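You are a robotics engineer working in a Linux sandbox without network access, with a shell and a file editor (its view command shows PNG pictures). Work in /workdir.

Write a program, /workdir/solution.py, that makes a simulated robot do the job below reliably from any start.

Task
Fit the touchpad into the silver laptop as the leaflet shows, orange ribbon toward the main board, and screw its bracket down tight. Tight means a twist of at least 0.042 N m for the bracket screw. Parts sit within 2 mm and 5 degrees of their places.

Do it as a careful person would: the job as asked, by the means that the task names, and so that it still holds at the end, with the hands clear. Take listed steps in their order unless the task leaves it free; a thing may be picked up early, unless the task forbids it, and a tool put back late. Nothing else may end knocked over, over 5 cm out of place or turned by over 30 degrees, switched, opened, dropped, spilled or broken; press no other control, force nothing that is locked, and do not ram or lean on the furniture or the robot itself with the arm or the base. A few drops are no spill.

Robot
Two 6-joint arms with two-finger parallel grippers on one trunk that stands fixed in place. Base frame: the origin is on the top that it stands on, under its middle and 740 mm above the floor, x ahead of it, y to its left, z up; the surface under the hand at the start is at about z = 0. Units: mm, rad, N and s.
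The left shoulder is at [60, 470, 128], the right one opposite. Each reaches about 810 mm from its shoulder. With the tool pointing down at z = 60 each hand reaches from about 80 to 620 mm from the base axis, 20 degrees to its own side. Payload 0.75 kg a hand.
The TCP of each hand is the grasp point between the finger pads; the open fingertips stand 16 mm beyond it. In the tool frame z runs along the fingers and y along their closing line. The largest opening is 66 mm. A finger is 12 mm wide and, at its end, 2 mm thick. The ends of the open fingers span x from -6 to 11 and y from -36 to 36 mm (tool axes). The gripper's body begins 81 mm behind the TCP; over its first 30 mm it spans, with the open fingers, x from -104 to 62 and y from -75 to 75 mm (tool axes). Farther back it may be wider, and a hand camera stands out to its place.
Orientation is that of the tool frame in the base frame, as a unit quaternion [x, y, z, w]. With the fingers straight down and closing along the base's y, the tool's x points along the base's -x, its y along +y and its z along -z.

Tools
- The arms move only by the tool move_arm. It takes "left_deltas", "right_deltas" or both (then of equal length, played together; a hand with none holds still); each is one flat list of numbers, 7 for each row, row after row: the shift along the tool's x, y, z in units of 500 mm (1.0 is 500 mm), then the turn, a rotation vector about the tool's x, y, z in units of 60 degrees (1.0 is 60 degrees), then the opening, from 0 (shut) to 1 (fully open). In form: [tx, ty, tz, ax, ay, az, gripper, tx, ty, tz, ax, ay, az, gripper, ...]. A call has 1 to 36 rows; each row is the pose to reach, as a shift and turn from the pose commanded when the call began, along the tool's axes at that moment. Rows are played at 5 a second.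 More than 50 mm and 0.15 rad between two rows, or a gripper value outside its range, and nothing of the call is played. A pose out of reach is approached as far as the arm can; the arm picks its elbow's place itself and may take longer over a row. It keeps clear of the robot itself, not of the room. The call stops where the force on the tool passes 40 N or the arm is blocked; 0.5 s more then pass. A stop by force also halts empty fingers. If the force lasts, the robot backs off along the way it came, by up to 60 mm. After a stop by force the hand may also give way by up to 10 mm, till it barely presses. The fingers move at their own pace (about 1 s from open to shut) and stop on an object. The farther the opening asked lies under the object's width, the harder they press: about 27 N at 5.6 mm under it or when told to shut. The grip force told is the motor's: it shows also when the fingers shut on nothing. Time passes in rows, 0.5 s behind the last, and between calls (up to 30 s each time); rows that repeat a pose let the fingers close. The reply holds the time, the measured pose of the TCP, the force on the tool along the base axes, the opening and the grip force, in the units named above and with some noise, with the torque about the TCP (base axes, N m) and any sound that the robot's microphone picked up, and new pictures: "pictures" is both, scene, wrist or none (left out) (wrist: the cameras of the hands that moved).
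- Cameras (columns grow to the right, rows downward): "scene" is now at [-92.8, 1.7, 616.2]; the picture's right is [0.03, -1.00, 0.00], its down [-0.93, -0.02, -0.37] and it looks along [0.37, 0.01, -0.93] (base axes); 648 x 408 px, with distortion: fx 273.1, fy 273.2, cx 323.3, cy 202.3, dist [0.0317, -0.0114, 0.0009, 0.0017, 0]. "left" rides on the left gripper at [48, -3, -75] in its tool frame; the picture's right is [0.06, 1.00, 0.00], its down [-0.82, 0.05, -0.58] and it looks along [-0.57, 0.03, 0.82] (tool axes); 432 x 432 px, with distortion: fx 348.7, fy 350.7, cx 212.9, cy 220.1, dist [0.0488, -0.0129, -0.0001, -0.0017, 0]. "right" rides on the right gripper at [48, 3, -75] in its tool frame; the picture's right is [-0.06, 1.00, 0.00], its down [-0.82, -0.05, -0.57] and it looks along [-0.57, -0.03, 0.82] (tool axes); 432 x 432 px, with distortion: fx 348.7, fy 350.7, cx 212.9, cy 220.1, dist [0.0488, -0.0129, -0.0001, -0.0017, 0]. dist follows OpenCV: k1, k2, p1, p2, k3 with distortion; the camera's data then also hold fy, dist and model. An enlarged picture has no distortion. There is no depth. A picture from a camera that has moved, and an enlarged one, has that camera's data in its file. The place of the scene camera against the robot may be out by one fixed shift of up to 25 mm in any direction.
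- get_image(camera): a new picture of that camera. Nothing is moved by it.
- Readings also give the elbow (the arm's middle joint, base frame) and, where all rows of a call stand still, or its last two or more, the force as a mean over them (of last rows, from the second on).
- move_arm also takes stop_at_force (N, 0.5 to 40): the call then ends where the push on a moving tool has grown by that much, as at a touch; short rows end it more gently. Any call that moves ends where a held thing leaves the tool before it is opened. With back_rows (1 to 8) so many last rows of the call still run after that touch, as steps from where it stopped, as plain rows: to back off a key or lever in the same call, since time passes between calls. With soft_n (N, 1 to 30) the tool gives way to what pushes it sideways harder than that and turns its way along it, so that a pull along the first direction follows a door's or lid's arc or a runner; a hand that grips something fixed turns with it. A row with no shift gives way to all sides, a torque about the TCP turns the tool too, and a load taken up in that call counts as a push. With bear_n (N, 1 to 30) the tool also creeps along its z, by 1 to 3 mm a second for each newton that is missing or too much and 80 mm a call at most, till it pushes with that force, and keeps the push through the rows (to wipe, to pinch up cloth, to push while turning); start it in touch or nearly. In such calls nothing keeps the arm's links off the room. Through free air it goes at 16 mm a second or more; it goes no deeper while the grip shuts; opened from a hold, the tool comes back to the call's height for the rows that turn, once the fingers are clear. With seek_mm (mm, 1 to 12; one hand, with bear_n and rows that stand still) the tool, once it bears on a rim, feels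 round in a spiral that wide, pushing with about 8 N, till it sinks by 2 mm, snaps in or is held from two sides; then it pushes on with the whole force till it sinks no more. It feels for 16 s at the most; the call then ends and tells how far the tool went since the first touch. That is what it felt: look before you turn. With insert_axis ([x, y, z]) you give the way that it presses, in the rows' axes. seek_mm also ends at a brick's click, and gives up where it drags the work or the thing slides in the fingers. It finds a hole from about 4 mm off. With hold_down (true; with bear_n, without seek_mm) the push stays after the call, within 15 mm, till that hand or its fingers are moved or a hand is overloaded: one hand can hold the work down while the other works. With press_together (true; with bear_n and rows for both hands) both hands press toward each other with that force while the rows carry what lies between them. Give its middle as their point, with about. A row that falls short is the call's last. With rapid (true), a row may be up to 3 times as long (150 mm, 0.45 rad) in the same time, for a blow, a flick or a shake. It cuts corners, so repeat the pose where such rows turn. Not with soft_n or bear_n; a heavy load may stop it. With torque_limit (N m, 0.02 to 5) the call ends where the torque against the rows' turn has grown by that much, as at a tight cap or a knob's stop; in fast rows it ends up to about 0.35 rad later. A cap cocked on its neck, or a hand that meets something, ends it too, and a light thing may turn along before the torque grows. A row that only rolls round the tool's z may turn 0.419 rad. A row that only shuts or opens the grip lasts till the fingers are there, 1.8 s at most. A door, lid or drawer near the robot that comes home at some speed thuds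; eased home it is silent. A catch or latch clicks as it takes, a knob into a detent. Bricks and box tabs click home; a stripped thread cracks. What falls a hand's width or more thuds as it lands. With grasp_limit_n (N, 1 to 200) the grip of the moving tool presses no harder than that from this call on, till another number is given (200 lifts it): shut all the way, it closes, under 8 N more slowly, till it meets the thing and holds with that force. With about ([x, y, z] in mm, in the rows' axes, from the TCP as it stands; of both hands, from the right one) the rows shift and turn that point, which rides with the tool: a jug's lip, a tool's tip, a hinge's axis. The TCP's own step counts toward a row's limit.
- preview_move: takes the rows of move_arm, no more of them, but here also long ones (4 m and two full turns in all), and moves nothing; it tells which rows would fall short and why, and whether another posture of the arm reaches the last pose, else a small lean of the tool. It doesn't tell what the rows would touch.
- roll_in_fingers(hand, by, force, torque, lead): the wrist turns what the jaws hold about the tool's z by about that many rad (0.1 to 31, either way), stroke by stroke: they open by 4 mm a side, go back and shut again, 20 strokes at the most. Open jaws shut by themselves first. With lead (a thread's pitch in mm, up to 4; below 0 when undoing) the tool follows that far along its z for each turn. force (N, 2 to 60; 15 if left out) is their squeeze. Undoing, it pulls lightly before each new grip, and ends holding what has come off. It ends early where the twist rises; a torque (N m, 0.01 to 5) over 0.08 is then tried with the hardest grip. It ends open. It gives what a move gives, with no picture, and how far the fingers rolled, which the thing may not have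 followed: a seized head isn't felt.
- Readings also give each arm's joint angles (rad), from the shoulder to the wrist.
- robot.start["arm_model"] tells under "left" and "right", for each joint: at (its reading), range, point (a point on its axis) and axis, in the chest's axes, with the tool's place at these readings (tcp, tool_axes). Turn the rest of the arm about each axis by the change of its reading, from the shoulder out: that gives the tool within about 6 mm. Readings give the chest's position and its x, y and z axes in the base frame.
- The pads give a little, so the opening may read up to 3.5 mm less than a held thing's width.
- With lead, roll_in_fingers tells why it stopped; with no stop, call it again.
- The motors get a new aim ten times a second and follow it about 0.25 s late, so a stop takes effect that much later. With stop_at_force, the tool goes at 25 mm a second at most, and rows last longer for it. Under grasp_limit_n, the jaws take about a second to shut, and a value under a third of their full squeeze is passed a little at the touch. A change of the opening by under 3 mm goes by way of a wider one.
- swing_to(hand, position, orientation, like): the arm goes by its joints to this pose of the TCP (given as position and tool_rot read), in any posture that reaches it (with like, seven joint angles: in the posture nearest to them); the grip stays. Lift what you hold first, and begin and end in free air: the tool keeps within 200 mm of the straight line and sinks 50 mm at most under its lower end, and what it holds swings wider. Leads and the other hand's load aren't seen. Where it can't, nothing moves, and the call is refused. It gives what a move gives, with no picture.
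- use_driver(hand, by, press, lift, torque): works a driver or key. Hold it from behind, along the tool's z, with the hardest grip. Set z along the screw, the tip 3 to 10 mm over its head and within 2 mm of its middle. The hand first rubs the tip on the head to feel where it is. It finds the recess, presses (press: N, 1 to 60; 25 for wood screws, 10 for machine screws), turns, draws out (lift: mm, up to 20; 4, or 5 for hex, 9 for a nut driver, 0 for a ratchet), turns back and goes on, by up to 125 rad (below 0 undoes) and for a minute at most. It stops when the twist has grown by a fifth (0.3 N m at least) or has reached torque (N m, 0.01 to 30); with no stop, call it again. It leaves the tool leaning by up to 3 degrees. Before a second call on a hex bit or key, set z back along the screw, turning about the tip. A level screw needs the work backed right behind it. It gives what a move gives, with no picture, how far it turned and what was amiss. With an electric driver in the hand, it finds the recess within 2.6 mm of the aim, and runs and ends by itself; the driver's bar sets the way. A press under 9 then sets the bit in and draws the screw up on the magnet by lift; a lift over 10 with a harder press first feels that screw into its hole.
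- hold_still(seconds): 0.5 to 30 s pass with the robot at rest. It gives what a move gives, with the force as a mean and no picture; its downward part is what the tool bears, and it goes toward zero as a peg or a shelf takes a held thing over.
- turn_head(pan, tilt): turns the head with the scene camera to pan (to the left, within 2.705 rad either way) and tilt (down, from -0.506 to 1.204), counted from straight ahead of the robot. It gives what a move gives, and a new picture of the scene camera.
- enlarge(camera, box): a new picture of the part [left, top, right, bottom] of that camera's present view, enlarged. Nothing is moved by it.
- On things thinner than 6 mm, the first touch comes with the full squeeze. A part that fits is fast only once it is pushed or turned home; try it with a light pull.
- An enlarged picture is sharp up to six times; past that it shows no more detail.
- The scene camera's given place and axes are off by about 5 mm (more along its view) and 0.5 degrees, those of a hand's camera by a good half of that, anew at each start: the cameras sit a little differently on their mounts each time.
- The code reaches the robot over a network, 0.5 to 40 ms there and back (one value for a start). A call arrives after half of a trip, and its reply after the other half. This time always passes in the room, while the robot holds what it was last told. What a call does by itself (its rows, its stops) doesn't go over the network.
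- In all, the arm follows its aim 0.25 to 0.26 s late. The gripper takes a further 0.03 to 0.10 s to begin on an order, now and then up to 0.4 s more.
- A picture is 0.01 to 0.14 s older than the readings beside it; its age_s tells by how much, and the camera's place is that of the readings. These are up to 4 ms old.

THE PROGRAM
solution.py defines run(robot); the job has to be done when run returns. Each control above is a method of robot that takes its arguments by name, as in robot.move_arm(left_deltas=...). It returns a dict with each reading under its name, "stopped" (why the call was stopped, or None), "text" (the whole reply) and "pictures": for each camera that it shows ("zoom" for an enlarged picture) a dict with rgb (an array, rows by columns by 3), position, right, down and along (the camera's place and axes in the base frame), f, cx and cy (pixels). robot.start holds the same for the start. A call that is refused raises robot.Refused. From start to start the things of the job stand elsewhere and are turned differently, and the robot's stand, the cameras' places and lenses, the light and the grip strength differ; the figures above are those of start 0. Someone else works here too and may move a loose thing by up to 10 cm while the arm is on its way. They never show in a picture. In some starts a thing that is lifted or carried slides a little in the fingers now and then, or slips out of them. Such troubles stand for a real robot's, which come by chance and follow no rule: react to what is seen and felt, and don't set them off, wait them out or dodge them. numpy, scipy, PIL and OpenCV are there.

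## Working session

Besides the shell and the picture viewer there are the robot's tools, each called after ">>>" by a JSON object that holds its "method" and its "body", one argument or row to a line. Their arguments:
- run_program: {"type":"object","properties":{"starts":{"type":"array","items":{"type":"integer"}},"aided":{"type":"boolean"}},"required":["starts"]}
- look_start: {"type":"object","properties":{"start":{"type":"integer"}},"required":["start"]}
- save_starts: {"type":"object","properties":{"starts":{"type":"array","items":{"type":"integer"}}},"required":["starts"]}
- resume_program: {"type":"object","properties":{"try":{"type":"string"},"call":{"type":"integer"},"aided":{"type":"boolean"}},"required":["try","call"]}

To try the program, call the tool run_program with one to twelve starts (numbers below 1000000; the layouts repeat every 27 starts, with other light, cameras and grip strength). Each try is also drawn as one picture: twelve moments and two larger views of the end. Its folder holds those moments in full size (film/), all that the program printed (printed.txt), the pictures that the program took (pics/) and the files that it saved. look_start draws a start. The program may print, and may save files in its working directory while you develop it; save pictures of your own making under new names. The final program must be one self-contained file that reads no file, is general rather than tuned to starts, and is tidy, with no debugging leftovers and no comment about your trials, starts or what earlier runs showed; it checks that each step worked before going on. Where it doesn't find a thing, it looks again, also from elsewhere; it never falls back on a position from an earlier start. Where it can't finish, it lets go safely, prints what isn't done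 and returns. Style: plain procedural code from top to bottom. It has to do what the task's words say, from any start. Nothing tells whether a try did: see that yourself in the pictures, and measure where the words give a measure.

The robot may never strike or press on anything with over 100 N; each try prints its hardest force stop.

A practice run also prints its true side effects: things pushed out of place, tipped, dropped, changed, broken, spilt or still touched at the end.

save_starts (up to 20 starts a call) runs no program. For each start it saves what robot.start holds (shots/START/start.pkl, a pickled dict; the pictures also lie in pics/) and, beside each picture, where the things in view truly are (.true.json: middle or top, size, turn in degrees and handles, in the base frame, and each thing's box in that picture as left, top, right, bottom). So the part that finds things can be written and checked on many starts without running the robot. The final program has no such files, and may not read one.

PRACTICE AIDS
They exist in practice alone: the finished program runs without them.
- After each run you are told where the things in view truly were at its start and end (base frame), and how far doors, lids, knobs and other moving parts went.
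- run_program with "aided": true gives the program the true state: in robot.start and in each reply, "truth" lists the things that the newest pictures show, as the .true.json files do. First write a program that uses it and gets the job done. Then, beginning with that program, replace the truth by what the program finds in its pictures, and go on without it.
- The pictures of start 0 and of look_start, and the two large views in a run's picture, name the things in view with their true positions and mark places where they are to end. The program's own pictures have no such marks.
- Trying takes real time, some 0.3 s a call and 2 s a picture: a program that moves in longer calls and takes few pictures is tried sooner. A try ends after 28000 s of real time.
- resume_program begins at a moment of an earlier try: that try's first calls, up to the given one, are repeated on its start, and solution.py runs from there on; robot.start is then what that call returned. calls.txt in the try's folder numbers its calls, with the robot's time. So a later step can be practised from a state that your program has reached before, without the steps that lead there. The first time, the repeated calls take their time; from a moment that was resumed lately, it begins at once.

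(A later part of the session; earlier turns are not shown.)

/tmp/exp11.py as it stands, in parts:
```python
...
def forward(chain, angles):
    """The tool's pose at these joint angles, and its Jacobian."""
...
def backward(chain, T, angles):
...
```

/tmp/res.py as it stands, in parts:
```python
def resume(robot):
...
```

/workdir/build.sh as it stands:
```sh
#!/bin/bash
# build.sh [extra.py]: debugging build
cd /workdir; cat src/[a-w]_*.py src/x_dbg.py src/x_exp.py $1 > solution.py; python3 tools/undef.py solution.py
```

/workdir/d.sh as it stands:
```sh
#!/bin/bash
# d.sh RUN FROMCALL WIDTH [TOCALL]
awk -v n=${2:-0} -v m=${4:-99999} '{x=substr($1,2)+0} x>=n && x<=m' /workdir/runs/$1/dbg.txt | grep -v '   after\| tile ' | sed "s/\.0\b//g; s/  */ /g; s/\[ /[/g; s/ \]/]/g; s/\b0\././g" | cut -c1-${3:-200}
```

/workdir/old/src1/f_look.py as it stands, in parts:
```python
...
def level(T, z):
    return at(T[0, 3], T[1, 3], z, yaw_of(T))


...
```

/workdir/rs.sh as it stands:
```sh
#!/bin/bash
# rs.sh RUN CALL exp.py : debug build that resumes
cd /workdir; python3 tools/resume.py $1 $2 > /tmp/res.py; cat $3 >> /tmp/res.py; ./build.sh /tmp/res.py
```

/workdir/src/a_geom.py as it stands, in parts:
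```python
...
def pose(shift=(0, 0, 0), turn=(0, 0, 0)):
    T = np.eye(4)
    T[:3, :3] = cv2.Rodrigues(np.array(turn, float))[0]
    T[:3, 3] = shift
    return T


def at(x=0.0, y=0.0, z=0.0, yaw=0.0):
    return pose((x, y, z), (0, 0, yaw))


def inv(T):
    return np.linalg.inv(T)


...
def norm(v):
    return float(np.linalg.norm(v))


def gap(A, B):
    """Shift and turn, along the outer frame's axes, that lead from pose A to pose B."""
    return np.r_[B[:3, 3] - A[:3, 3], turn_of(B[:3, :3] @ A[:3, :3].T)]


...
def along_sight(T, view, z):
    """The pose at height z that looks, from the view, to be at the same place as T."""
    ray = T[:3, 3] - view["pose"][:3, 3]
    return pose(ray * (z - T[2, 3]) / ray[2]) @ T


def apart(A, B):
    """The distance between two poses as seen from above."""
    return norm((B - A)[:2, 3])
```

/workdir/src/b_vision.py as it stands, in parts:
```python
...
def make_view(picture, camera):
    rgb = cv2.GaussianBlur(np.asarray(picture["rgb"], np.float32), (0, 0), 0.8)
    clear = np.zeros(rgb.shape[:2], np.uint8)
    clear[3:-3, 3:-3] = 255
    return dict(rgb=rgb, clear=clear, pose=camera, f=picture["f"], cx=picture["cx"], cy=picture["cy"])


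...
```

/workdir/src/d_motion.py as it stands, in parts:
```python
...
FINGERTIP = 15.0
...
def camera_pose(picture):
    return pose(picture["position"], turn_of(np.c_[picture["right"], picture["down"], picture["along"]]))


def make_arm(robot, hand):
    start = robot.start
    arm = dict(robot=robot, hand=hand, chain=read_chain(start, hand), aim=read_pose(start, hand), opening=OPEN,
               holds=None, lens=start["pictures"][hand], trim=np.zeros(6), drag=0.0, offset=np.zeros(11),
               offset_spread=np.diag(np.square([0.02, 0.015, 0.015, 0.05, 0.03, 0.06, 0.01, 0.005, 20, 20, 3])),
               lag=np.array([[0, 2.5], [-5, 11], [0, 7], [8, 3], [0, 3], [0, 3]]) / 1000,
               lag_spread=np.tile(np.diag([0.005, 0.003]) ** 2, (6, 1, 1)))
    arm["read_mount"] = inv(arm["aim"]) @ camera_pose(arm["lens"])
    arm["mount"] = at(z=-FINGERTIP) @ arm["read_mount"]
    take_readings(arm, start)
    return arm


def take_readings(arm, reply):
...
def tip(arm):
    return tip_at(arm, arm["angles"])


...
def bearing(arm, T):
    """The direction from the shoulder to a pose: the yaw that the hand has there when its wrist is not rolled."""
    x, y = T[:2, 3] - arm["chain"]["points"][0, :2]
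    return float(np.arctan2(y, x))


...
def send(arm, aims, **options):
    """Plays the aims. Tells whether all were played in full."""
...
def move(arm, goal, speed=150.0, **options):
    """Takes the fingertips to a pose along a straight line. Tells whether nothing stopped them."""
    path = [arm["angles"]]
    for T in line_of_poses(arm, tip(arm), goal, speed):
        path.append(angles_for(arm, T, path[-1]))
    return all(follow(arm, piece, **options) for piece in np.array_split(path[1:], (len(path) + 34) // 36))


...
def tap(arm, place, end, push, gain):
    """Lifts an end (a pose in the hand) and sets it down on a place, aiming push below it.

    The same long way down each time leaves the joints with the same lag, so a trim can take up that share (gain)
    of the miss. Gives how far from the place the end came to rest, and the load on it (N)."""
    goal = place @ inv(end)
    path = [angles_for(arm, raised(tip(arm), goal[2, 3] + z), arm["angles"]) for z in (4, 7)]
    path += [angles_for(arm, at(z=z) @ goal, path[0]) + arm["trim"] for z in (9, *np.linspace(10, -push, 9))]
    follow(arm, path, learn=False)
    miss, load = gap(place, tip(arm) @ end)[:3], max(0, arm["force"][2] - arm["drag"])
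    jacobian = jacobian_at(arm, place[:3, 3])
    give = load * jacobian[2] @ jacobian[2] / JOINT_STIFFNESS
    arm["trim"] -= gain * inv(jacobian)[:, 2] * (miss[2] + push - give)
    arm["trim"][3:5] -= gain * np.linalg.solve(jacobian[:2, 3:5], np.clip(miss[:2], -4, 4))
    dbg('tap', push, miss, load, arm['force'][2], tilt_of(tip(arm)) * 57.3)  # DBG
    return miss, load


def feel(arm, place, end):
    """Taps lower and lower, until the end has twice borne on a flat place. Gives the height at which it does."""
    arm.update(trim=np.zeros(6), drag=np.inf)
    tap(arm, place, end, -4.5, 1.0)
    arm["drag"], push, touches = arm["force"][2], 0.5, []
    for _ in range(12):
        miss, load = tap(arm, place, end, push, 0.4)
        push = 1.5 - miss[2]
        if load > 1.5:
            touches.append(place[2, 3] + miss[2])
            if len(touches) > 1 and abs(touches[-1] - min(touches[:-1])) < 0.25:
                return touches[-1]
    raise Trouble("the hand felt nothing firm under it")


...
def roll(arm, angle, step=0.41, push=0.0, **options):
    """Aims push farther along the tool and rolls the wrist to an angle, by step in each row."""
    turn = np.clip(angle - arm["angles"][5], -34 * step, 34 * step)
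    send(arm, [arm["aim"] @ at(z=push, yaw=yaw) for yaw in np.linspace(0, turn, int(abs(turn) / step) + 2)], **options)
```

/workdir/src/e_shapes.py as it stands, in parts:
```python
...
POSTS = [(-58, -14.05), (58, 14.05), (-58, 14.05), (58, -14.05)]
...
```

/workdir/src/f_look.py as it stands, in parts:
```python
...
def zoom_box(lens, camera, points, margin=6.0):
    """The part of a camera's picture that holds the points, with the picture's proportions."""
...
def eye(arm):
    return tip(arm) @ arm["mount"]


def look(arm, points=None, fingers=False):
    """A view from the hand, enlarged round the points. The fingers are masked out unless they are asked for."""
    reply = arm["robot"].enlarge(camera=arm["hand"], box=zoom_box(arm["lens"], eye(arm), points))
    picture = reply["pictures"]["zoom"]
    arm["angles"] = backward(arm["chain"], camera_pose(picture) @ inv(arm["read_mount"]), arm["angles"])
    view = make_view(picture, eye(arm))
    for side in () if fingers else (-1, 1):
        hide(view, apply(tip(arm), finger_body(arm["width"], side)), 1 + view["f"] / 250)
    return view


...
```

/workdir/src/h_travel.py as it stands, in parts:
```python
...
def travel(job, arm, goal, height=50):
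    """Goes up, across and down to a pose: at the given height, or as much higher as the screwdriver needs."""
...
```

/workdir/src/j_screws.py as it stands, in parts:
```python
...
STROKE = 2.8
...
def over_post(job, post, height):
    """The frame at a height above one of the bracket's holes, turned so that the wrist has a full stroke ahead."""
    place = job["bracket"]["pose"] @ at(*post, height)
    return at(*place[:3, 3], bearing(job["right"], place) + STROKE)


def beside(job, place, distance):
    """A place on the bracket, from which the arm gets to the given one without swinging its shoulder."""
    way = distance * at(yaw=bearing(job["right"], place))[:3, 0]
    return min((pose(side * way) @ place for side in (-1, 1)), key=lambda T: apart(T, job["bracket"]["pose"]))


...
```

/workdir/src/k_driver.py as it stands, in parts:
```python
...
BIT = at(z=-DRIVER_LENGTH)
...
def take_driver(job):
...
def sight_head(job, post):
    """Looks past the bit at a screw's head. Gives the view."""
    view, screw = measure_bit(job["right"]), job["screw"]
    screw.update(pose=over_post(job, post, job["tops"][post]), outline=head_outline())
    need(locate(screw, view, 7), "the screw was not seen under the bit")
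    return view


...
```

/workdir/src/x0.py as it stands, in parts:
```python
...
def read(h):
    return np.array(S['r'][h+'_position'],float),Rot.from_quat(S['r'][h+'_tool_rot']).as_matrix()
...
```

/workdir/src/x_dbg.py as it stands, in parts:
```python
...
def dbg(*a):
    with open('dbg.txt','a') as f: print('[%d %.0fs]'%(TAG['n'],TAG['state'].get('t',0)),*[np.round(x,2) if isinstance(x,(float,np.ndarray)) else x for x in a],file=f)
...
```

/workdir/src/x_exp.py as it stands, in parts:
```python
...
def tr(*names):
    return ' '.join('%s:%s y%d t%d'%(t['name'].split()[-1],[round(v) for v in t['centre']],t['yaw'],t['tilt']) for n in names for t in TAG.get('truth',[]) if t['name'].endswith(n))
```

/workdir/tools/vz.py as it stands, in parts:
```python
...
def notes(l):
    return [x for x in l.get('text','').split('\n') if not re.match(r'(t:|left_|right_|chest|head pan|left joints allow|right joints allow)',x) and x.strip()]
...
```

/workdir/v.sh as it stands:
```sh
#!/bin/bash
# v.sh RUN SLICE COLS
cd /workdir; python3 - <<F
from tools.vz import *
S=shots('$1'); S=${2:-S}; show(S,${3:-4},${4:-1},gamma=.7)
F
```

```bash
cd /workdir; python3 - <<'E'
from tools.ed import *
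sub('f_look.py','''    reply = arm["robot"].enlarge(camera=arm["hand"], box=zoom_box(arm["lens"], eye(arm), points))
    picture = reply["pictures"]["zoom"]
    arm["angles"] = backward(arm["chain"], camera_pose(picture) @ inv(arm["read_mount"]), arm["angles"])
    view = make_view(picture, eye(arm))
''','''    send(arm, [arm["aim"]])
    reply = arm["robot"].enlarge(camera=arm["hand"], box=zoom_box(arm["lens"], eye(arm), points))
    view = make_view(reply["pictures"]["zoom"], eye(arm))
''')
sub('d_motion.py','''    arm["read_mount"] = inv(arm["aim"]) @ camera_pose(arm["lens"])
    arm["mount"] = at(z=-FINGERTIP) @ arm["read_mount"]
''','''    arm["mount"] = at(z=-FINGERTIP) @ inv(arm["aim"]) @ camera_pose(arm["lens"])
''',
'''gain * inv(jacobian)[:, 2] * (miss[2] + push - give)''','''0.7 * gain * inv(jacobian)[:, 2] * np.clip(miss[2] + push - give, -4, 4)''',
'''    arm["drag"], push, touches = arm["force"][2], 0.5, []
    for _ in range(12):
        miss, load = tap(arm, place, end, push, 0.4)
        push = 1.5 - miss[2]
        if load > 1.5:
''','''    arm["drag"], push, touches = arm["force"][2], 1.5, []
    for _ in range(12):
        miss, load = tap(arm, place, end, push, 0.4)
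        push = 1.5 - miss[2] if load > 1.5 else max(push, -miss[2]) + 1
        if load > 1.5:
''','tap(arm, place, end, -4.5, 1.0)','tap(arm, place, end, -4.5, 0.8)')
E
grep -n read_mount src/*.py
cat > exp/bear.py <<'E'
def run(robot):
    job=resume(robot); arm=job['right']; driver,screw,tops=job['driver'],job['screw'],job['tops']
    take_driver(job)
    for post in POSTS[2:4]:
        goal = over_post(job, post, tops[post] + 12) @ inv(driver["held"] @ BIT)
        travel(job, arm, goal, goal[2, 3] + (35 if apart(tip(arm), goal) > 140 else 5))
        floor=None
        for k in range(3):
            view = sight_head(job, post)
            end = driver["held"] @ BIT
            floor = floor or feel(arm, beside(job, level(screw["pose"], job["bracket"]["z"]), 9), end)
            head = along_sight(screw["pose"], view, floor + tops[post])
            for _ in range(4):
                miss,load=tap(arm,head,end,1.0,0.4)
                if norm(miss[:2])<1.0: break
            def show(w): dbg(w, gap(head, tip(arm) @ end)[:3], arm['force'], 'aim', gap(forward(arm['chain'],arm['angles'])[0],arm['aim'])[:3], notes(arm['reply']), tr('screw'))
            if k==0:
                send(arm,[arm['aim']]*3,bear_n=3); show('bear3')
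                send(arm,[arm['aim']]*2); show('plain')
            roll(arm, STROKE, 0.41, 0, torque_limit=0.04, bear_n=[3,3,5][k]); show('rolled')
            send(arm,[arm['aim']]*2); show('plain')
            send(arm,[at(z=z)@arm['aim'] for z in (5,10,15,20)]); show('up20')
            roll(arm,-STROKE)
E
./rs.sh 034_start0 315 exp/bear.py
```

```text
(no output)
```

>>> {"method": "resume_program", "body": {
  "try": "034_start0",
  "call": 315,
  "aided": true
}}

```text
start 0: the program crashed; ended at 546 s after 38 calls; force stops 0; side effects: tp driver is still touched; picture: runs/035_start0/film.png
truly, at the start (base frame, mm): green touchpad middle [277.0, 342.0, 14.0], turned -103.0 degrees; touchpad bracket middle [190.0, 367.0, 16.0], turned -108.0 degrees; leaflet middle [497.0, 49.0, 133.0], turned -97.0 degrees; small screwdriver middle [325.0, -286.0, 76.0], turned -85.0 degrees; silver laptop middle [208.0, 30.0, 10.0], turned -90.0 degrees; screwdriver stand middle [324.0, -285.0, 23.0], turned -85.0 degrees; parts board middle [234.0, 354.0, 6.0], turned -106.0 degrees; duct tape middle [530.0, -390.0, 24.0], turned -90.0 degrees; screw rack middle [14.0, -237.0, 7.0], turned -77.0 degrees; mug middle [520.0, 430.0, 48.0], turned 60.0 degrees
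truly, at the end (base frame, mm): green touchpad middle [139.0, 28.0, 11.0], turned -90.0 degrees; touchpad bracket middle [139.0, 28.0, 18.0], turned -90.0 degrees; bracket screw middle [125.0, 86.0, 17.0], turned 101.0 degrees; bracket screw middle [153.0, 86.0, 17.0], turned 96.0 degrees; small screwdriver middle [152.0, 77.0, 83.0], turned -149.0 degrees; silver laptop middle [208.0, 29.0, 10.0], turned -90.0 degrees; parts board middle [234.0, 354.0, 6.0], turned -106.0 degrees; leaflet middle [497.0, 49.0, 133.0], turned -97.0 degrees; mug middle [520.0, 430.0, 48.0], turned 60.0 degrees; screw rack middle [16.0, -236.0, 7.0], turned -77.0 degrees
truly, parts that move: flat brown box left front ear turns from 90 (shut) to 0 (open) degrees: -0 at the start, -0 to -0 on the way, -0 at the end; flat brown box left side turns from 90 (shut) to 0 (open) degrees: 0 at the start, 0 to 0 on the way, 0 at the end; flat brown box left lid wing turns from 90 (shut) to 0 (open) degrees: 0 at the start, 0 to 0 on the way, 0 at the end; flat brown box left back ear turns from 90 (shut) to 0 (open) degrees: 0 at the start, 0 to 0 on the way, 0 at the end
Traceback (most recent call last):
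  File "solution.py", line 1369, in run
    floor = floor or feel(arm, beside(job, level(screw["pose"], job["bracket"]["z"]), 9), end)
                     ~~~~^^^^^^^^^^^^^^^^^^^^^^^^^^^^^^^^^^^^^^^^^^^^^^^^^^^^^^^^^^^^^^^^^^^^^
  File "solution.py", line 559, in feel
    raise Trouble("the hand felt nothing firm under it")
<run_path>.Trouble: the hand felt nothing firm under it
```

```bash
cd /workdir; ./d.sh 035_start0 315 200; ./v.sh 035_start0 'S[-2:]' 2 1.5
```

```text
[318 472s] grasp screwdriver's stand [317.41 -276.27 92.] 1.5 0
[323 480s] locate screwdriver's stand .62 .6 [1.54 .02 10.09 -.13 -.36 .] @ [318.96 -276.25 18.09]
[325 480s] locate screwdriver .87 1 [.44 -2.02 -6.71 -.31 -.1 .] @ [319.4 -278.27 147.38]
[328 484s] locate screwdriver .55 .97 [.92 -.04 -.33 .71 .46 -.] @ [320.32 -278.31 147.05]
[333 488s] grab screwdriver 17.7 [-2.78 -.18 -52.54 .04 .87 .12]
[340 508s] locate screwdriver 1 1 [.06 -.03 -.16 -.05 .11 -.] @ [143.82 86.77 162.29]
[340 508s] bit [-.94 -.21 83.61] .79
[340 508s] locate screw .79 1 [-2.18 -3.78 . -. -. .] @ [143.28 92.22 21.1]
[341 511s] tap -4.5 [1.36 .2 2.34] 0 1.7 .93
[342 514s] tap 1.5 [.31 .13 .07] 2.5 4.2 .67
[343 517s] tap 1.43 [-.56 -.12 -.22] 1.4 3.1 .74
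[344 520s] tap 2.43 [.13 .75 3.36] 1.5 3.2 .42
[345 523s] tap -1.86 [-.63 .36 7.77] 2.1 3.8 .58
[346 526s] tap -6.27 [-.94 -1.27 5.38] .7 2.4 .87
[347 529s] tap -4.38 [.04 -.53 6.87] 1.1 2.8 .62
[348 532s] tap -3.38 [.01 .92 8.68] 1.2 2.9 .37
[349 534s] tap -2.38 [.42 -.14 3.87] .3 2 .53
[350 538s] tap -1.38 [-.39 .83 4.18] .3 2 .5
[351 540s] tap -.38 [-.34 .12 .37] 1.3 3 .6
[352 543s] tap .63 [.24 -.41 -.33] 3.8 5.5 .56
[353 546s] tap 1.83 [-.2 .37 .1] 1.5 3.2 .47
```

View /tmp/a.png

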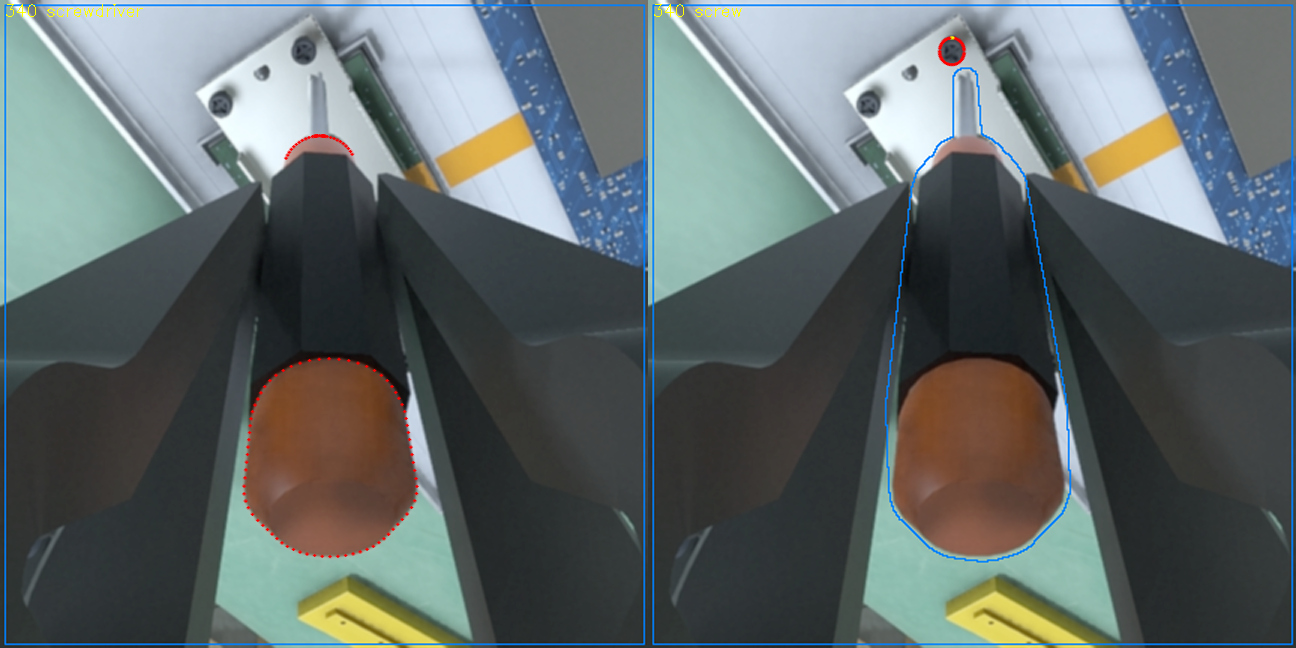

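```bash
cd /workdir; cat > tools/an.py <<'E'
from tools.lg import *
import importlib.util,subprocess
src=''.join(open(f).read() for f in sorted(glob.glob('/workdir/src/[a-w]_*.py')))
src='\n'.join(l for l in src.split('\n') if not l.endswith('# DBG'))
exec(src)
def moves(run,hand='right'):
    L=load(run); out=[]
    for l in L:
        if l['what']=='move_arm' and hand+'_deltas' in l['kw']:
            a=dict(l['arms'][hand]); before=a['angles']; take_readings(a,l)
            r=np.array(l['kw'][hand+'_deltas']).reshape(-1,7)
            aim=a['aim']@pose(r[-1,:3]*500,r[-1,3:6]*np.pi/3)
            T,J=forward(a['chain'],a['angles'])
            w=np.r_[l[hand+'_wrist_force'],np.array(l[hand+'_moment'])*1000]
            out.append(dict(n=l['n'],t=l['t'],rows=len(r),q=a['angles'],dq=a['angles']-before,lag=backward(a['chain'],aim,a['angles'])-a['angles'],tau=-J.T@w,w=w,T=T,aim=aim,J=J,text=l['text'],kw=l['kw'],truth=l.get('truth')))
    return out
E
python3 - <<'E'
from tools.an import *
np.set_printoptions(precision=1)
for m in moves('035_start0')[-17:]:
    print(m['n'],m['t'],m['rows'],'lag',m['lag']*1000,'tau/k',m['tau'][:3]/1.1e3,'tau',m['tau'][3:],'xyz',gap(m['T'],m['aim'])[:3])
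print(m['text'])
E
```

```text
336 499.2 33 lag [ 6.6  3.7 -9.7  1.8  7.2 -2.6] tau/k [ 0.1 -1.3 -3. ] tau [   90.9 -1514.4    34.6] xyz [-2.4  2.3  1.3]
337 506.1 32 lag [ -0.2 -36.3  29.3  10.8 -14.1  -3.7] tau/k [0.2 0.2 1.5] tau [  57.2 2396.4    6. ] xyz [-2.1 -1.1 11.6]
338 507.1 2 lag [ -3.8 -35.3  24.6  11.8 -14.9  -0.5] tau/k [0.5 0.7 2.2] tau [ 252.9 2641.   -46.5] xyz [-0.3 -0.6 12.5]
339 507.9 1 lag [ -3.2 -35.1  24.9  10.6 -14.6  -0.4] tau/k [ 0.1 -0.5  0.8] tau [ 120.7 1680.7   -1.6] xyz [-0.4 -0.6 12.3]
341 511.0 12 lag [  0.8 -42.4  32.4   9.3 -17.    3.7] tau/k [-0.4  1.   3.4] tau [-186.7 3895.9   46.2] xyz [-2.5 -1.2 14. ]
342 513.9 12 lag [  0.4 -29.3  16.1  10.3  -7.2   1.6] tau/k [-0.1  2.2  3.9] tau [ -40.6 3479.1   -4.1] xyz [-2.4 -0.6 11.5]
343 516.9 12 lag [  0.5 -25.3   8.    7.8  -2.5   1.5] tau/k [0.7 1.6 3.7] tau [ 250.9 3628.5   16.4] xyz [-1.9 -0.3 11.6]
344 519.8 12 lag [ -0.2 -25.8  25.1  10.1 -14.6   0.6] tau/k [0.2 1.6 2.8] tau [  69.  2464.7   -4.7] xyz [-2.  -0.8  6.9]
345 522.8 12 lag [ -0.3 -27.5  32.4   8.  -21.    0.8] tau/k [-0.1  1.8  2.6] tau [  18.9 2116.5  -27.1] xyz [-1.6 -0.8  5.6]
346 525.7 12 lag [ -0.3 -23.1   5.    7.   -3.8   0.9] tau/k [0.1 1.3 3.3] tau [  35.7 3462.9   24. ] xyz [-1.2  0.3 11.3]
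347 528.6 12 lag [ -0.  -24.6  18.    8.3 -13.5   1. ] tau/k [0.4 1.4 2.8] tau [ 135.3 2638.7   15.1] xyz [-1.6  0.1  8.3]
348 531.6 12 lag [ -0.3 -25.9  32.    8.2 -21.2   0.9] tau/k [0.3 1.4 2.3] tau [  43. 2017.  -14.] xyz [-1.6 -0.7  4.9]
349 534.5 12 lag [ -0.3 -26.9  24.7   9.8 -16.5   0.8] tau/k [0.1 0.9 2.1] tau [  38.5 2080.2    6.1] xyz [-1.9 -0.4  7.5]
350 537.5 12 lag [ -0.  -27.   30.6   6.7 -19.    0.7] tau/k [0.  0.9 2.2] tau [ -19.3 2173.7   15.5] xyz [-1.5 -1.   5.8]
351 540.4 12 lag [ -0.8 -28.7  27.    7.9 -16.4   0.5] tau/k [-0.   1.5  2.8] tau [ -36.4 2547.    16.5] xyz [-1.3 -0.9  7.9]
352 543.4 12 lag [ -0.6 -26.3  23.    9.4 -15.    0.5] tau/k [-0.1  2.9  4.2] tau [ -49.6 3338.5   16.9] xyz [-1.6 -0.4  7.7]
353 546.3 12 lag [ -0.6 -26.1  27.2   7.9 -17.    0.4] tau/k [-0.4  1.6  2.6] tau [-152.6 2163.4   15.2] xyz [-1.4 -0.8  6.4]
t: 546.3
left_position: [300.7, 288.2, 278.0]
left_tool_rot: [0.282, 0.959, -0.01, 0.011]
left_wrist_force: [0.2, -0.4, 0.5]
left_moment: [0.02, -0.01, 0.0]
left_gripper_width: 65.9
left_gripper_force: 0.1
left_joint angles: [0.639, -0.197, 0.0, 1.623, 0.012, 1.689, 0.068]
left_elbow: [60.0, 470.1, 434.0]
right_position: [155.1, 77.0, 109.6]
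right_tool_rot: [0.837, 0.547, -0.002, 0.017]
right_wrist_force: [1.4, 12.0, 3.2]
right_moment: [-0.22, 0.08, 0.01]
right_gripper_width: 17.7
right_gripper_force: 27.2
right_joint angles: [1.405, 0.827, 0.0, 0.668, -0.019, 1.67, -2.896]
right_elbow: [103.1, -212.1, 286.9]
right joints allow a turn about the tool's z of: [5.934, -0.175]
chest position: [0.0, -0.2, 128.0]
chest axes: [[1.0, 0.0, 0.0], [0.0, 1.0, 0.0], [0.0, 0.0, 1.0]]
head pan, tilt: [0.0, 1.201]
```

```bash
cd /workdir; cat > exp/bear.py <<'E'
def run(robot):
    job=resume(robot); arm=job['right']; driver,screw,tops=job['driver'],job['screw'],job['tops']
    for post in POSTS[2:4]:
        goal = over_post(job, post, tops[post] + 12) @ inv(driver["held"] @ BIT)
        travel(job, arm, goal, goal[2, 3] + 5)
        floor=None
        for k in range(3):
            view = sight_head(job, post)
            end = driver["held"] @ BIT
            def show(w): dbg(w, gap(head, tip(arm) @ end)[:3], arm['force'], 'aim', gap(forward(arm['chain'],arm['angles'])[0],arm['aim'])[:3], notes(arm['reply']), tr('screw') if w=='rolled' else '')
            if not floor:
                head=beside(job, level(screw["pose"], job["bracket"]["z"]), 9)
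                arm.update(trim=np.zeros(6), drag=np.inf)
                tap(arm,head,end,-4.5,0.8)
                for b in (1,1,2):
                    tap(arm,head,end,-1.5,0.4)
                    send(arm,[arm['aim']]*4,bear_n=b); show('bear%d'%b)
                    floor=(tip(arm)@end)[2,3]
                    send(arm,[arm['aim']]*2); show('plain')
            head = along_sight(screw["pose"], view, floor + tops[post])
            for _ in range(4):
                miss,load=tap(arm,head,end,1.0,0.4)
                if norm(miss[:2])<1.0: break
            roll(arm, STROKE, 0.41, 0, torque_limit=0.04, bear_n=[1,3,5][k]); show('rolled')
            send(arm,[arm['aim']]*2); show('plain')
            move(arm,at(z=12)@head@inv(end),40); show('up')
            roll(arm,-STROKE)
E
./rs.sh 035_start0 337 exp/bear.py
```

```text
(no output)
```

>>> {"method": "resume_program", "body": {
  "try": "035_start0",
  "call": 337,
  "aided": true
}}

```text
start 0: the program crashed; ended at 627 s after 48 calls; force stops 0; side effects: tp driver is still touched; picture: runs/036_start0/film.png
truly, at the start (base frame, mm): green touchpad middle [277.0, 342.0, 14.0], turned -103.0 degrees; touchpad bracket middle [190.0, 367.0, 16.0], turned -108.0 degrees; leaflet middle [497.0, 49.0, 133.0], turned -97.0 degrees; small screwdriver middle [325.0, -286.0, 76.0], turned -85.0 degrees; silver laptop middle [208.0, 30.0, 10.0], turned -90.0 degrees; screwdriver stand middle [324.0, -285.0, 23.0], turned -85.0 degrees; parts board middle [234.0, 354.0, 6.0], turned -106.0 degrees; duct tape middle [530.0, -390.0, 24.0], turned -90.0 degrees; screw rack middle [14.0, -237.0, 7.0], turned -77.0 degrees; mug middle [520.0, 430.0, 48.0], turned 60.0 degrees
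truly, at the end (base frame, mm): green touchpad middle [139.0, 28.0, 11.0], turned -90.0 degrees; touchpad bracket middle [139.0, 28.0, 18.0], turned -90.0 degrees; bracket screw middle [153.0, -30.0, 17.0], turned 105.0 degrees; small screwdriver middle [120.0, -36.0, 106.0], turned -143.0 degrees; silver laptop middle [208.0, 29.0, 10.0], turned -90.0 degrees; screw rack middle [16.0, -236.0, 7.0], turned -77.0 degrees; parts board middle [234.0, 354.0, 6.0], turned -106.0 degrees; mug middle [520.0, 430.0, 48.0], turned 60.0 degrees; screwdriver stand middle [324.0, -286.0, 23.0], turned -85.0 degrees; leaflet middle [497.0, 49.0, 133.0], turned -97.0 degrees
Traceback (most recent call last):
  File "solution.py", line 1366, in run
    view = sight_head(job, post)
  File "solution.py", line 1174, in sight_head
    view, screw = measure_bit(job["right"]), job["screw"]
                  ~~~~~~~~~~~^^^^^^^^^^^^^^
  File "solution.py", line 1165, in measure_bit
    need(locate_in_hand(arm, view, slack=[10, 3, 10, 0.2, 0.2, 0.001]), "the screwdriver was not seen in the fingers")
    ~~~~^^^^^^^^^^^^^^^^^^^^^^^^^^^^^^^^^^^^^^^^^^^^^^^^^^^^^^^^^^^^^^^^^^^^^^^^^^^^^^^^^^^^^^^^^^^^^^^^^^^^^^^^^^^^^^
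  File "solution.py", line 12, in need
    raise Trouble(trouble)
<run_path>.Trouble: the screwdriver was not seen in the fingers
```

```bash
cd /workdir; ./d.sh 036_start0 315 260
```

```text
[341 508s] locate screwdriver 1 1 [.08 -. -.15 -.05 .12 -.] @ [144.02 86.62 161.57]
[341 508s] bit [-.91 -.21 83.6] .78
[341 508s] locate screw .78 1 [-1.9 -3.95 .01 . -. .] @ [143.56 92.06 21.11]
[342 512s] tap -4.5 [-.24 -3.27 -.14] 0 3.4 1.58
[343 514s] tap -1.5 [1.07 .89 3.76] 0 3 .61
[344 516s] bear1 [.59 -.08 -.13] [2.3 18.2 5.3] aim [-1.97 -.38 12.87] [] 
[345 517s] plain [.6 .07 -.14] [2.9 17.2 4.1] aim [-1.96 -.45 12.89] [] 
[346 520s] tap -1.5 [.6 .84 -.18] 0 5.7 .36
[347 521s] bear1 [.63 .82 -.11] [4. 17.9 3.8] aim [-2.16 -.53 12.24] [] 
[348 522s] plain [.53 .81 -.11] [2.6 16.2 2.5] aim [-2.07 -.54 12.24] [] 
[349 525s] tap -1.5 [-.18 .28 5.19] 0 1.9 .51
[350 526s] bear2 [-.03 .59 -.08] [2.5 15.8 8.4] aim [-2.03 -.34 12.72] [] 
[351 527s] plain [.01 .8 -.07] [2.4 15.6 8.2] aim [-2.03 -.34 12.71] [] 
[352 530s] tap 1 [.09 1.04 -1.64] 0 9.3 .43
[353 533s] tap 1 [.35 1.4 -1.65] 0 9.4 .45
[354 536s] tap 1 [.5 1.3 -1.64] 0 8.6 .19
[355 539s] tap 1 [-.19 -.51 -.48] 0 9.8 .51
[356 543s] rolled [.02 -1.53 3.73] [-1. -6.7 -.5] aim [-1.5 1.26 6.43] [] screw:[125, 86, 17] y101 t0 screw:[153, -30, 17] y105 t0 screw:[153, 86, 17] y-29 t0 screw:[125, -30, 17] y83 t0
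[357 544s] plain [-.08 -1.43 3.63] [-.8 -5.8 -1.1] aim [-1.4 1.18 6.53] [] 
[359 560s] up [-.5 -3.53 .04] [-1.4 -6.9 -4.9] aim [-1.51 1.94 16.85] [] 
[362 561s] locate screwdriver 1 1 [.34 .68 .12 -.81 .41 .] @ [143.23 91.57 161.48]
[362 561s] bit [-2.29 -.07 83.48] .13
[362 561s] locate screw .6 1 [-2. -4.15 . -. -. .] @ [143.46 91.86 21.1]
[363 564s] tap 1 [-1.6 -.32 -.63] 0 2.1 .4
[364 567s] tap 1 [-.4 -.24 -1.43] 0 3.6 .19
[365 571s] rolled [3.69 1.65 -6.42] [1.1 3.7 .7] aim [-3.51 .83 25.02] [] screw:[125, 86, 17] y101 t0 screw:[153, -30, 17] y105 t0 screw:[153, 86, 17] y-79 t0 screw:[125, -30, 17] y83 t0
[366 572s] plain [3.61 1.6 -6.53] [1.7 4.9 1.4] aim [-3.4 .87 25.13] [] 
[368 588s] up [-1.07 -.54 -6.62] [2. 12.9 2.8] aim [-.95 1.02 28.3] [] 
[371 589s] locate screwdriver 1 1 [2.66 2.57 .32 -3.18 3.28 -.01] @ [145.53 93.86 151.91]
[371 589s] bit [-9.25 -1.63 82.7] 4.7
[371 589s] locate screw .73 1 [-2.06 -3.65 . . . -.] @ [143.39 92.36 21.1]
[372 592s] tap 1 [1.24 3.94 -.61] 0 2.1 5.58
[373 595s] tap 1 [-.37 1.71 -.52] 0 3 5.13
[374 598s] tap 1 [.11 2.1 -.53] 0 2.4 5.2
[375 601s] tap 1 [-.36 .93 1.06] 0 2.4 4.92
[376 605s] rolled [12.56 8. -13.68] [1.5 3.4 7.3] aim [-6.92 -3.99 47.93] [] screw:[125, 86, 17] y101 t0 screw:[153, -30, 17] y105 t0 screw:[153, 86, 17] y-115 t0 screw:[125, -30, 17] y83 t0
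[377 606s] plain [12.52 7.89 -13.69] [1.9 .7 5.5] aim [-6.93 -3.9 47.93] [] 
[379 622s] up [-5.68 3.24 -12.9] [-2. -15.7 -3.6] aim [-.58 -.46 55.63] [] 
[385 627s] locate screwdriver 1 0 [. . . . . .] @ [117.39 -17.05 167.57]
```

```bash
cd /workdir; grep STOP runs/034_start0/dbg.txt | cut -c1-150; python3 - <<'E'
from tools.an import *
np.set_printoptions(precision=1)
M=moves('034_start0')
last=None;grp=[]
def flush():
    if len(grp)>1:
        G=np.array([gap(m['T'],m['aim'])[:3] for m in grp]); Q=np.array([m['lag'] for m in grp])*1000
        print(grp[0]['n'],len(grp),grp[0]['T'][:3,3].round(),'xyz',G.mean(0),G.std(0),'lag',Q.mean(0)[:5],Q.std(0)[:5])
for m in M:
    if m['rows']!=12: continue
    if grp and norm(m['T'][:3,3]-grp[0]['T'][:3,3])>20: flush(); grp=[]
    grp.append(m)
flush()
E
```

```text
[381 626s] STOP ['stopped in row 6 (right hand): the torque grew by the amount asked; the commanded pose is now the measured one'] [117.24  91.94  96.
[430 735s] STOP ['stopped in row 10 (right hand): the torque grew by the amount asked; the commanded pose is now the measured one'] [146.09 -21.27  93
115 4 [  13. -205.   31.] xyz [-2.4 -3.1 -3.3] [0.1 0.3 0.6] lag [ 1.4  5.5  8.3 16.9 -6.7] [1.3 2.2 1.5 1.8 2. ]
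128 29 [129.  77.  29.] xyz [-2.3 -0.8 -1.6] [0.4 0.7 2.1] lag [  0.4  -4.7  14.2   9.9 -10.5] [0.6 2.8 5.  1.  4.3]
173 5 [  20. -235.   31.] xyz [-2.2 -2.7 -2.8] [0.2 0.3 0.7] lag [-0.3  5.4  7.  18.6 -5.7] [0.7 2.5 0.7 1.7 2.7]
202 5 [159. -25.  37.] xyz [-1.8 -1.7 -5.2] [0.3 0.4 0.6] lag [ 0.1  6.2  9.1  7.5 -8.4] [0.4 1.7 1.7 1.2 2. ]
221 4 [  20. -236.   32.] xyz [-2.3 -2.9 -2.7] [0.1 0.2 0.7] lag [ 1.1  5.3  6.9 16.9 -4.7] [0.7 1.5 2.  1.2 3.7]
254 7 [155.  77.  29.] xyz [-2.4 -0.6  0.2] [0.5 0.9 3.8] lag [  1.1  -9.9  18.    8.2 -12.4] [0.5 5.1 5.3 1.7 3.9]
275 5 [  30. -268.   32.] xyz [-2.5 -2.8 -2.5] [0.2 0.3 0.6] lag [ 0.7  5.6  6.2 18.7 -3.9] [1.2 1.7 1.3 1.8 2.8]
304 6 [130. -25.  37.] xyz [-2.1 -2.  -4.9] [0.4 0.3 0.8] lag [ 0.3  5.6  8.9  9.2 -6.4] [1.1 0.6 2.6 0.9 3.4]
334 19 [129.  80. 117.] xyz [-1.6 -0.9  3. ] [0.9 0.5 2.9] lag [ -0.8 -17.7  22.6   9.6 -12.8] [ 1.6  7.5 12.3  1.2  7.5]
390 16 [161. -23. 117.] xyz [-1.5 -1.3 -7.2] [0.4 0.4 0.6] lag [ 3.3 11.3  7.4 -1.4 -3.7] [0.7 2.1 3.1 1.7 3.5]
437 40 [154.  77. 105.] xyz [-0.4 -0.7  4.6] [0.6 0.6 5.3] lag [  0.  -18.6  19.7   1.3 -11.5] [ 1.  15.7 21.2  2.  11.3]
501 13 [152.  56.  99.] xyz [-0.2  0.1 -3.4] [0.6 0.8 1.5] lag [-0.   2.2  7.5  1.  -8.3] [1.  2.6 4.9 1.  1.9]
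518 25 [157.  80. 101.] xyz [-0.5 -0.6  5.9] [0.7 0.4 3.2] lag [  0.2 -21.8  20.6   1.5 -13.4] [1.  6.7 6.6 1.3 4.8]
```

```bash
cd /workdir; python3 - <<'E'
from tools.an import *
np.set_printoptions(precision=1)
M=moves('035_start0')[-13:]
for m in M:
    q=m['q']*1000; a=q+m['lag']*1000
    print(m['n'],'q',q[[1,2,4]],'aim',a[[1,2,4]],'lag',(a-q)[[1,2,4]], m['w'][:3], m['w'][3:]/1000)
M=[m for m in moves('036_start0')]
for m in M[2:20]:
    q=m['q']*1000; a=q+m['lag']*1000
    print(m['n'],m['rows'],'q',q[[1,2,4]],'aim',a[[1,2,4]],'lag',(a-q)[[1,2,4]], m['w'][:3], m['w'][3:]/1000)
E
```

```text
341 q [ 853.2  613.8 1709.7] aim [ 810.7  646.2 1692.7] lag [-42.4  32.4 -17. ] [ 2.8 20.5  1.7] [-0.2  0.1  0. ]
342 q [ 835.8  654.  1681.2] aim [ 806.5  670.1 1674.1] lag [-29.3  16.1  -7.2] [ 3.  18.8  4.2] [-0.3  0.1 -0. ]
343 q [ 831.8  662.7 1676.3] aim [ 806.5  670.7 1673.8] lag [-25.3   8.   -2.5] [ 4.8 19.2  3.1] [-0.3  0.1  0. ]
344 q [ 831.4  651.3 1683.3] aim [ 805.6  676.4 1668.7] lag [-25.8  25.1 -14.6] [ 2.7 13.4  3.2] [-0.2  0.1 -0. ]
345 q [ 835.7  628.4 1703.7] aim [ 808.2  660.8 1682.7] lag [-27.5  32.4 -21. ] [ 1.8 11.8  3.8] [-0.2  0.  -0. ]
346 q [ 834.7  638.4 1700.8] aim [ 811.5  643.4 1697.1] lag [-23.1   5.   -3.8] [ 3.4 18.   2.4] [-0.2  0.1  0. ]
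347 q [ 834.3  634.  1701.9] aim [ 809.8  652.  1688.4] lag [-24.6  18.  -13.5] [ 3.2 14.1  2.8] [-0.2  0.1  0. ]
348 q [ 834.1  628.2 1702.2] aim [ 808.2  660.3 1681. ] lag [-25.9  32.  -21.2] [ 2.4 11.1  2.9] [-0.2  0.1 -0. ]
349 q [ 833.   646.6 1689.7] aim [ 806.1  671.4 1673.2] lag [-26.9  24.7 -16.5] [ 2.3 11.5  2. ] [-0.2  0.1  0. ]
350 q [ 831.8  647.7 1686.4] aim [ 804.8  678.4 1667.4] lag [-27.   30.6 -19. ] [ 2.2 12.   2. ] [-0.2  0.1  0. ]
351 q [ 832.1  660.1 1677.6] aim [ 803.3  687.1 1661.1] lag [-28.7  27.  -16.4] [ 2.4 14.   3. ] [-0.3  0.1  0. ]
352 q [ 828.8  668.4 1672.6] aim [ 802.6  691.4 1657.6] lag [-26.3  23.  -15. ] [ 3.  17.9  5.5] [-0.2  0.1  0. ]
353 q [ 827.9  668.7 1670.4] aim [ 801.8  695.9 1653.5] lag [-26.1  27.2 -17. ] [ 1.4 12.   3.2] [-0.2  0.1  0. ]
340 1 q [ 905.3  485.2 1792.7] aim [ 867.5  524.4 1771.5] lag [-37.9  39.2 -21.3] [ 1.   8.2 -0.4] [ 0.  -0.1  0.1]
342 12 q [ 846.1  635.7 1705.8] aim [ 807.6  661.4 1688.2] lag [-38.5  25.6 -17.5] [ 2.4 20.7  3.4] [-0.2  0.1 -0. ]
343 12 q [ 845.1  624.2 1701.9] aim [ 806.7  665.7 1676.1] lag [-38.4  41.5 -25.8] [ 2.7 15.2  3. ] [-0.2 -0.  -0. ]
344 4 q [ 841.5  644.2 1689. ] aim [ 806.7  665.7 1676.1] lag [-34.8  21.5 -12.9] [ 2.3 18.2  5.3] [-0.3  0.  -0. ]
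345 2 q [ 840.8  645.4 1687.6] aim [ 806.7  665.7 1676.1] lag [-34.1  20.3 -11.6] [ 2.9 17.2  4.1] [-0.3 -0.  -0. ]
346 12 q [ 827.9  669.7 1668. ] aim [ 806.1  669.  1674.8] lag [-21.8  -0.7   6.7] [ 3.6 19.7  5.7] [-0.2  0.1  0. ]
347 4 q [ 826.7  671.6 1666.8] aim [ 806.1  669.  1674.8] lag [-20.7  -2.6   8. ] [ 4.  17.9  3.8] [-0.1  0.1 -0. ]
348 2 q [ 826.7  671.7 1666.8] aim [ 806.1  669.  1674.8] lag [-20.7  -2.7   8. ] [ 2.6 16.2  2.5] [-0.2  0.1  0. ]
349 12 q [ 826.6  654.2 1684.7] aim [ 806.4  666.8 1677.9] lag [-20.2  12.6  -6.8] [ 2.  11.3  1.9] [-0.3 -0.  -0. ]
350 4 q [ 822.   680.5 1661.6] aim [ 806.4  666.8 1677.9] lag [-15.6 -13.7  16.3] [ 2.5 15.8  8.4] [-0.3  0.   0. ]
351 2 q [ 819.2  685.5 1657.3] aim [ 806.4  666.8 1677.9] lag [-12.9 -18.7  20.5] [ 2.4 15.6  8.2] [-0.3  0.  -0. ]
352 12 q [ 903.6  509.4 1748.5] aim [ 903.9  470.3 1777.2] lag [  0.4 -39.1  28.7] [ 2.9 14.4  9.3] [-0.3  0.1  0. ]
353 12 q [ 912.7  491.9 1758.2] aim [ 904.3  469.  1779.5] lag [ -8.4 -22.9  21.4] [ 3.1 14.7  9.4] [-0.4  0.1  0. ]
354 12 q [ 902.7  510.9 1746.4] aim [ 904.7  467.7 1782.5] lag [  1.9 -43.3  36.1] [ 2.7 17.1  8.6] [-0.2  0.1  0. ]
355 12 q [ 910.8  491.6 1765.7] aim [ 905.   466.4 1785.2] lag [ -5.7 -25.3  19.6] [ 3.2 15.3  9.8] [-0.3  0.  -0. ]
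356 15 q [ 896.9  504.  1763.2] aim [ 905.   466.5 1785.2] lag [  8.1 -37.5  22. ] [-1.  -6.7 -0.5] [-0.  0. -0.]
357 2 q [ 897.1  503.9 1762.9] aim [ 905.   466.5 1785.2] lag [  7.8 -37.4  22.3] [-0.8 -5.8 -1.1] [-0.1  0.1  0. ]
358 36 q [ 908.4  476.  1789.3] aim [ 919.3  431.9 1812.1] lag [ 10.9 -44.1  22.8] [ -2.6 -15.9  -3.9] [ 0.2 -0.   0. ]
```

```bash
cd /workdir; cat > exp/noise.py <<'E'
def run(robot):
    job=resume(robot); arm=job['right']
    A=at(y=-5)@arm['aim']
    def show(w): dbg(w, arm['angles'][[1,2,4]]*1000, gap(A,forward(arm['chain'],arm['angles'])[0])[:3], arm['force'])
    for k in range(7):
        send(arm,[at(z=z)@A for z in (8,16,20,*np.linspace(14,0,9))]); show('same')
    for k in range(8):
        take_readings(arm,job['robot'].hold_still(seconds=1.5)); show('still')
    for k in range(8):
        send(arm,[A]*5); show('rows')
    u=at(yaw=bearing(arm,A))[:3,0]
    for k in range(6):
        send(arm,[pose(-u*z*0.5)@at(z=z)@A for z in (8,16,20,*np.linspace(14,0,9))]); show('outward')
    for k in range(6):
        send(arm,[pose(u*z*0.25)@at(z=z)@A for z in (8,16,20,*np.linspace(14,0,9))]); show('inward')
E
./rs.sh 035_start0 337 exp/noise.py
```

```text
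(no output)
```

>>> {"method": "resume_program", "body": {
  "try": "035_start0",
  "call": 337
}}

```text
start 0: the program ran to its end; ended at 579 s after 35 calls; force stops 0; side effects: tp driver is still touched; picture: runs/037_start0/film.png
truly, at the start (base frame, mm): green touchpad middle [277.0, 342.0, 14.0], turned -103.0 degrees; touchpad bracket middle [190.0, 367.0, 16.0], turned -108.0 degrees; leaflet middle [497.0, 49.0, 133.0], turned -97.0 degrees; small screwdriver middle [325.0, -286.0, 76.0], turned -85.0 degrees; silver laptop middle [208.0, 30.0, 10.0], turned -90.0 degrees; screwdriver stand middle [324.0, -285.0, 23.0], turned -85.0 degrees; parts board middle [234.0, 354.0, 6.0], turned -106.0 degrees; duct tape middle [530.0, -390.0, 24.0], turned -90.0 degrees; screw rack middle [14.0, -237.0, 7.0], turned -77.0 degrees; mug middle [520.0, 430.0, 48.0], turned 60.0 degrees
truly, at the end (base frame, mm): green touchpad middle [139.0, 28.0, 11.0], turned -90.0 degrees; touchpad bracket middle [139.0, 28.0, 18.0], turned -90.0 degrees; bracket screw middle [125.0, 86.0, 17.0], turned 101.0 degrees; bracket screw middle [153.0, 86.0, 17.0], turned 96.0 degrees; small screwdriver middle [151.0, 70.0, 133.0], turned -149.0 degrees; silver laptop middle [208.0, 29.0, 10.0], turned -90.0 degrees; parts board middle [234.0, 354.0, 6.0], turned -106.0 degrees; mug middle [520.0, 430.0, 48.0], turned 60.0 degrees; leaflet middle [497.0, 49.0, 133.0], turned -97.0 degrees; screw rack middle [16.0, -236.0, 7.0], turned -77.0 degrees; screwdriver stand middle [324.0, -286.0, 23.0], turned -85.0 degrees
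```

```bash
cd /workdir; ./d.sh 037_start0 315 260
```

```text
[338 509s] same [866.38 502.77 1837.35] [1.54 2.13 -14.41] [4. 20.7 3.6]
[339 512s] same [849.73 534.16 1822.36] [1.63 .48 -14.32] [3.1 18.3 3.3]
[340 515s] same [855.48 523.81 1825.37] [1.63 1.43 -14.51] [1.5 11.3 -.1]
[341 518s] same [852.9 524.66 1825.72] [1.54 1.23 -13.33] [3.8 20.7 3.4]
[342 521s] same [852.15 531.56 1821.38] [1.44 1.12 -14.92] [3.2 22. 3.1]
[343 524s] same [862.04 511.08 1833.05] [1.64 1.76 -14.42] [3.6 21.2 3.7]
[344 527s] same [855.05 527.46 1824.47] [1.55 1.09 -15.31] [3.8 21.7 3.]
[345 529s] still [853.41 529.19 1823.91] [1.45 .96 -14.91] [3.1 19.4 2.6]
[346 531s] still [852.49 528.82 1823.39] [1.35 1.13 -14.31] [2.8 17.5 1.6]
[347 533s] still [850.87 530.61 1822.35] [1.35 1.06 -13.94] [2. 15.4 1.2]
[348 535s] still [850.2 531.12 1822.11] [1.25 1.05 -13.72] [1.9 12.1 1.5]
[349 537s] still [849.51 531.07 1822.45] [1.26 .98 -13.33] [1.8 12.3 -.2]
[350 539s] still [847.98 531.89 1821.97] [1.25 .94 -12.72] [1.1 11.1 -.6]
[351 541s] still [847.37 531.65 1821.91] [1.35 .96 -12.33] [1.7 9.5 .1]
[352 543s] still [846.35 531.79 1821.52] [1.25 1.02 -11.81] [1.7 8.7 .9]
[353 544s] rows [845.92 531.61 1821.63] [1.25 1.02 -11.52] [1.3 8.1 .3]
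[354 546s] rows [845.36 531.96 1821.8] [1.25 .93 -11.32] [.6 8.2 -.4]
[355 548s] rows [844.77 532.11 1822.4] [1.35 .76 -11.03] [1.7 8.1 -.1]
[356 549s] rows [844.34 531.93 1822.51] [1.35 .76 -10.74] [.2 6.8 -.6]
[357 550s] rows [843.68 532.4 1822.22] [1.35 .74 -10.51] [.8 5.9 .6]
[358 552s] rows [843.59 532.17 1821.78] [1.44 .85 -10.41] [2.3 6. -1.1]
[359 554s] rows [843.16 531.98 1821.89] [1.44 .85 -10.12] [1.6 5.9 -.3]
[360 555s] rows [842.87 531.86 1821.96] [1.44 .85 -9.92] [1.8 5.5 -.2]
[361 558s] outward [823.44 537.61 1823.85] [1.05 -.65 -.93] [-3.2 -16.1 -5.2]
[362 561s] outward [818.88 544.55 1823.52] [1.13 -1.67 -.42] [-1.2 -12.7 -2.4]
[363 564s] outward [825.92 523.91 1831.01] [1.05 -.16 1.68] [-.9 -5. -.5]
[364 567s] outward [826.94 532.18 1831.39] [1.05 -1.34 -1.22] [-2.8 -14.9 -3.9]
[365 570s] outward [824.95 535.87 1827.49] [1.05 -1.11 -1.23] [-2.9 -15.3 -4.1]
[366 573s] outward [826.03 534.06 1826.05] [1.05 -.54 -1.32] [-.4 -3.8 -.3]
[367 574s] STOP ['right hand out of reach, approached as far as the arm can: row 2 (row 2: the arm is stretched; short by 3 mm and 0 rad)'] [141.16 77.52 152.44] [-1.4 -5.8 -1.3]
[367 574s] inward [945.01 256.17 1980.39] [1.35 3.82 12.16] [-1.4 -5.8 -1.3]
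[368 575s] STOP ['right hand out of reach, approached as far as the arm can: row 3 (row 3: the arm is stretched; short by 4 mm and 0 rad)'] [140.68 77.09 141.93] [.7 4.8 1.1]
[368 575s] inward [963.58 257.28 1984.04] [.95 3.63 1.68] [.7 4.8 1.1]
[369 576s] STOP ['right hand out of reach, approached as far as the arm can: row 3 (row 3: the arm is stretched; short by 3 mm and 0 rad)'] [140.52 76.1 152.83] [-.8 -3.8 .4]
[369 576s] inward [953.7 237.42 1997.15] [.75 2.56 12.59] [-.8 -3.8 .4]
[370 577s] STOP ['right hand out of reach, approached as far as the arm can: row 3 (row 3: the arm is stretched; short by 6 mm and 0 rad)'] [142.22 77.29 144.01] [-.4 -2.8 -1.2]
[370 577s] inward [966.73 243.33 1989.02] [2.44 3.8 3.77] [-.4 -2.8 -1.2]
[371 578s] STOP ['right hand out of reach, approached as far as the arm can: row 3 (row 3: the arm is stretched; short by 4 mm and 0 rad)'] [142.24 76.17 151.73] [-1.4 -4.5 -.3]
[371 578s] inward [957.24 234.29 1997.38] [2.44 2.63 11.5] [-1.4 -4.5 -.3]
[372 579s] STOP ['right hand out of reach, approached as far as the arm can: row 3 (row 3: the arm is stretched; short by 5 mm and 0 rad)'] [142.03 76.66 146.99] [-1. -3.5 .]
[372 579s] inward [968.75 228.46 1999.23] [2.24 3.21 6.77] [-1. -3.5 .]
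```

```bash
cd /workdir; cat > exp/noise.py <<'E'
def run(robot):
    job=resume(robot); arm=job['right']
    A=at(y=-8)@arm['aim']
    def show(w): dbg(w, arm['angles'][:5]*1000, gap(A@at(z=100),forward(arm['chain'],arm['angles'])[0]@at(z=100))[:3], arm['force'])
    Z=(8,16,20,*np.linspace(14,0,9))
    for k in range(7):
        send(arm,[at(z=z)@A@at(yaw=0.04*min(3*(i+1),11-i)) for i,z in enumerate(Z)]); show('rolling')
    for k in range(7):
        send(arm,[at(z=z)@A for z in Z]+[A@at(yaw=y) for y in (.05,0,.05,0)]); show('dither')
    for k in range(7):
        send(arm,[at(z=z)@A for z in (10,20,20,15,10,5,0)]); show('fast')
    for k in range(7):
        send(arm,[at(z=z)@A for z in Z]); show('same')
E
./rs.sh 035_start0 337 exp/noise.py
```

```text
(no output)
```

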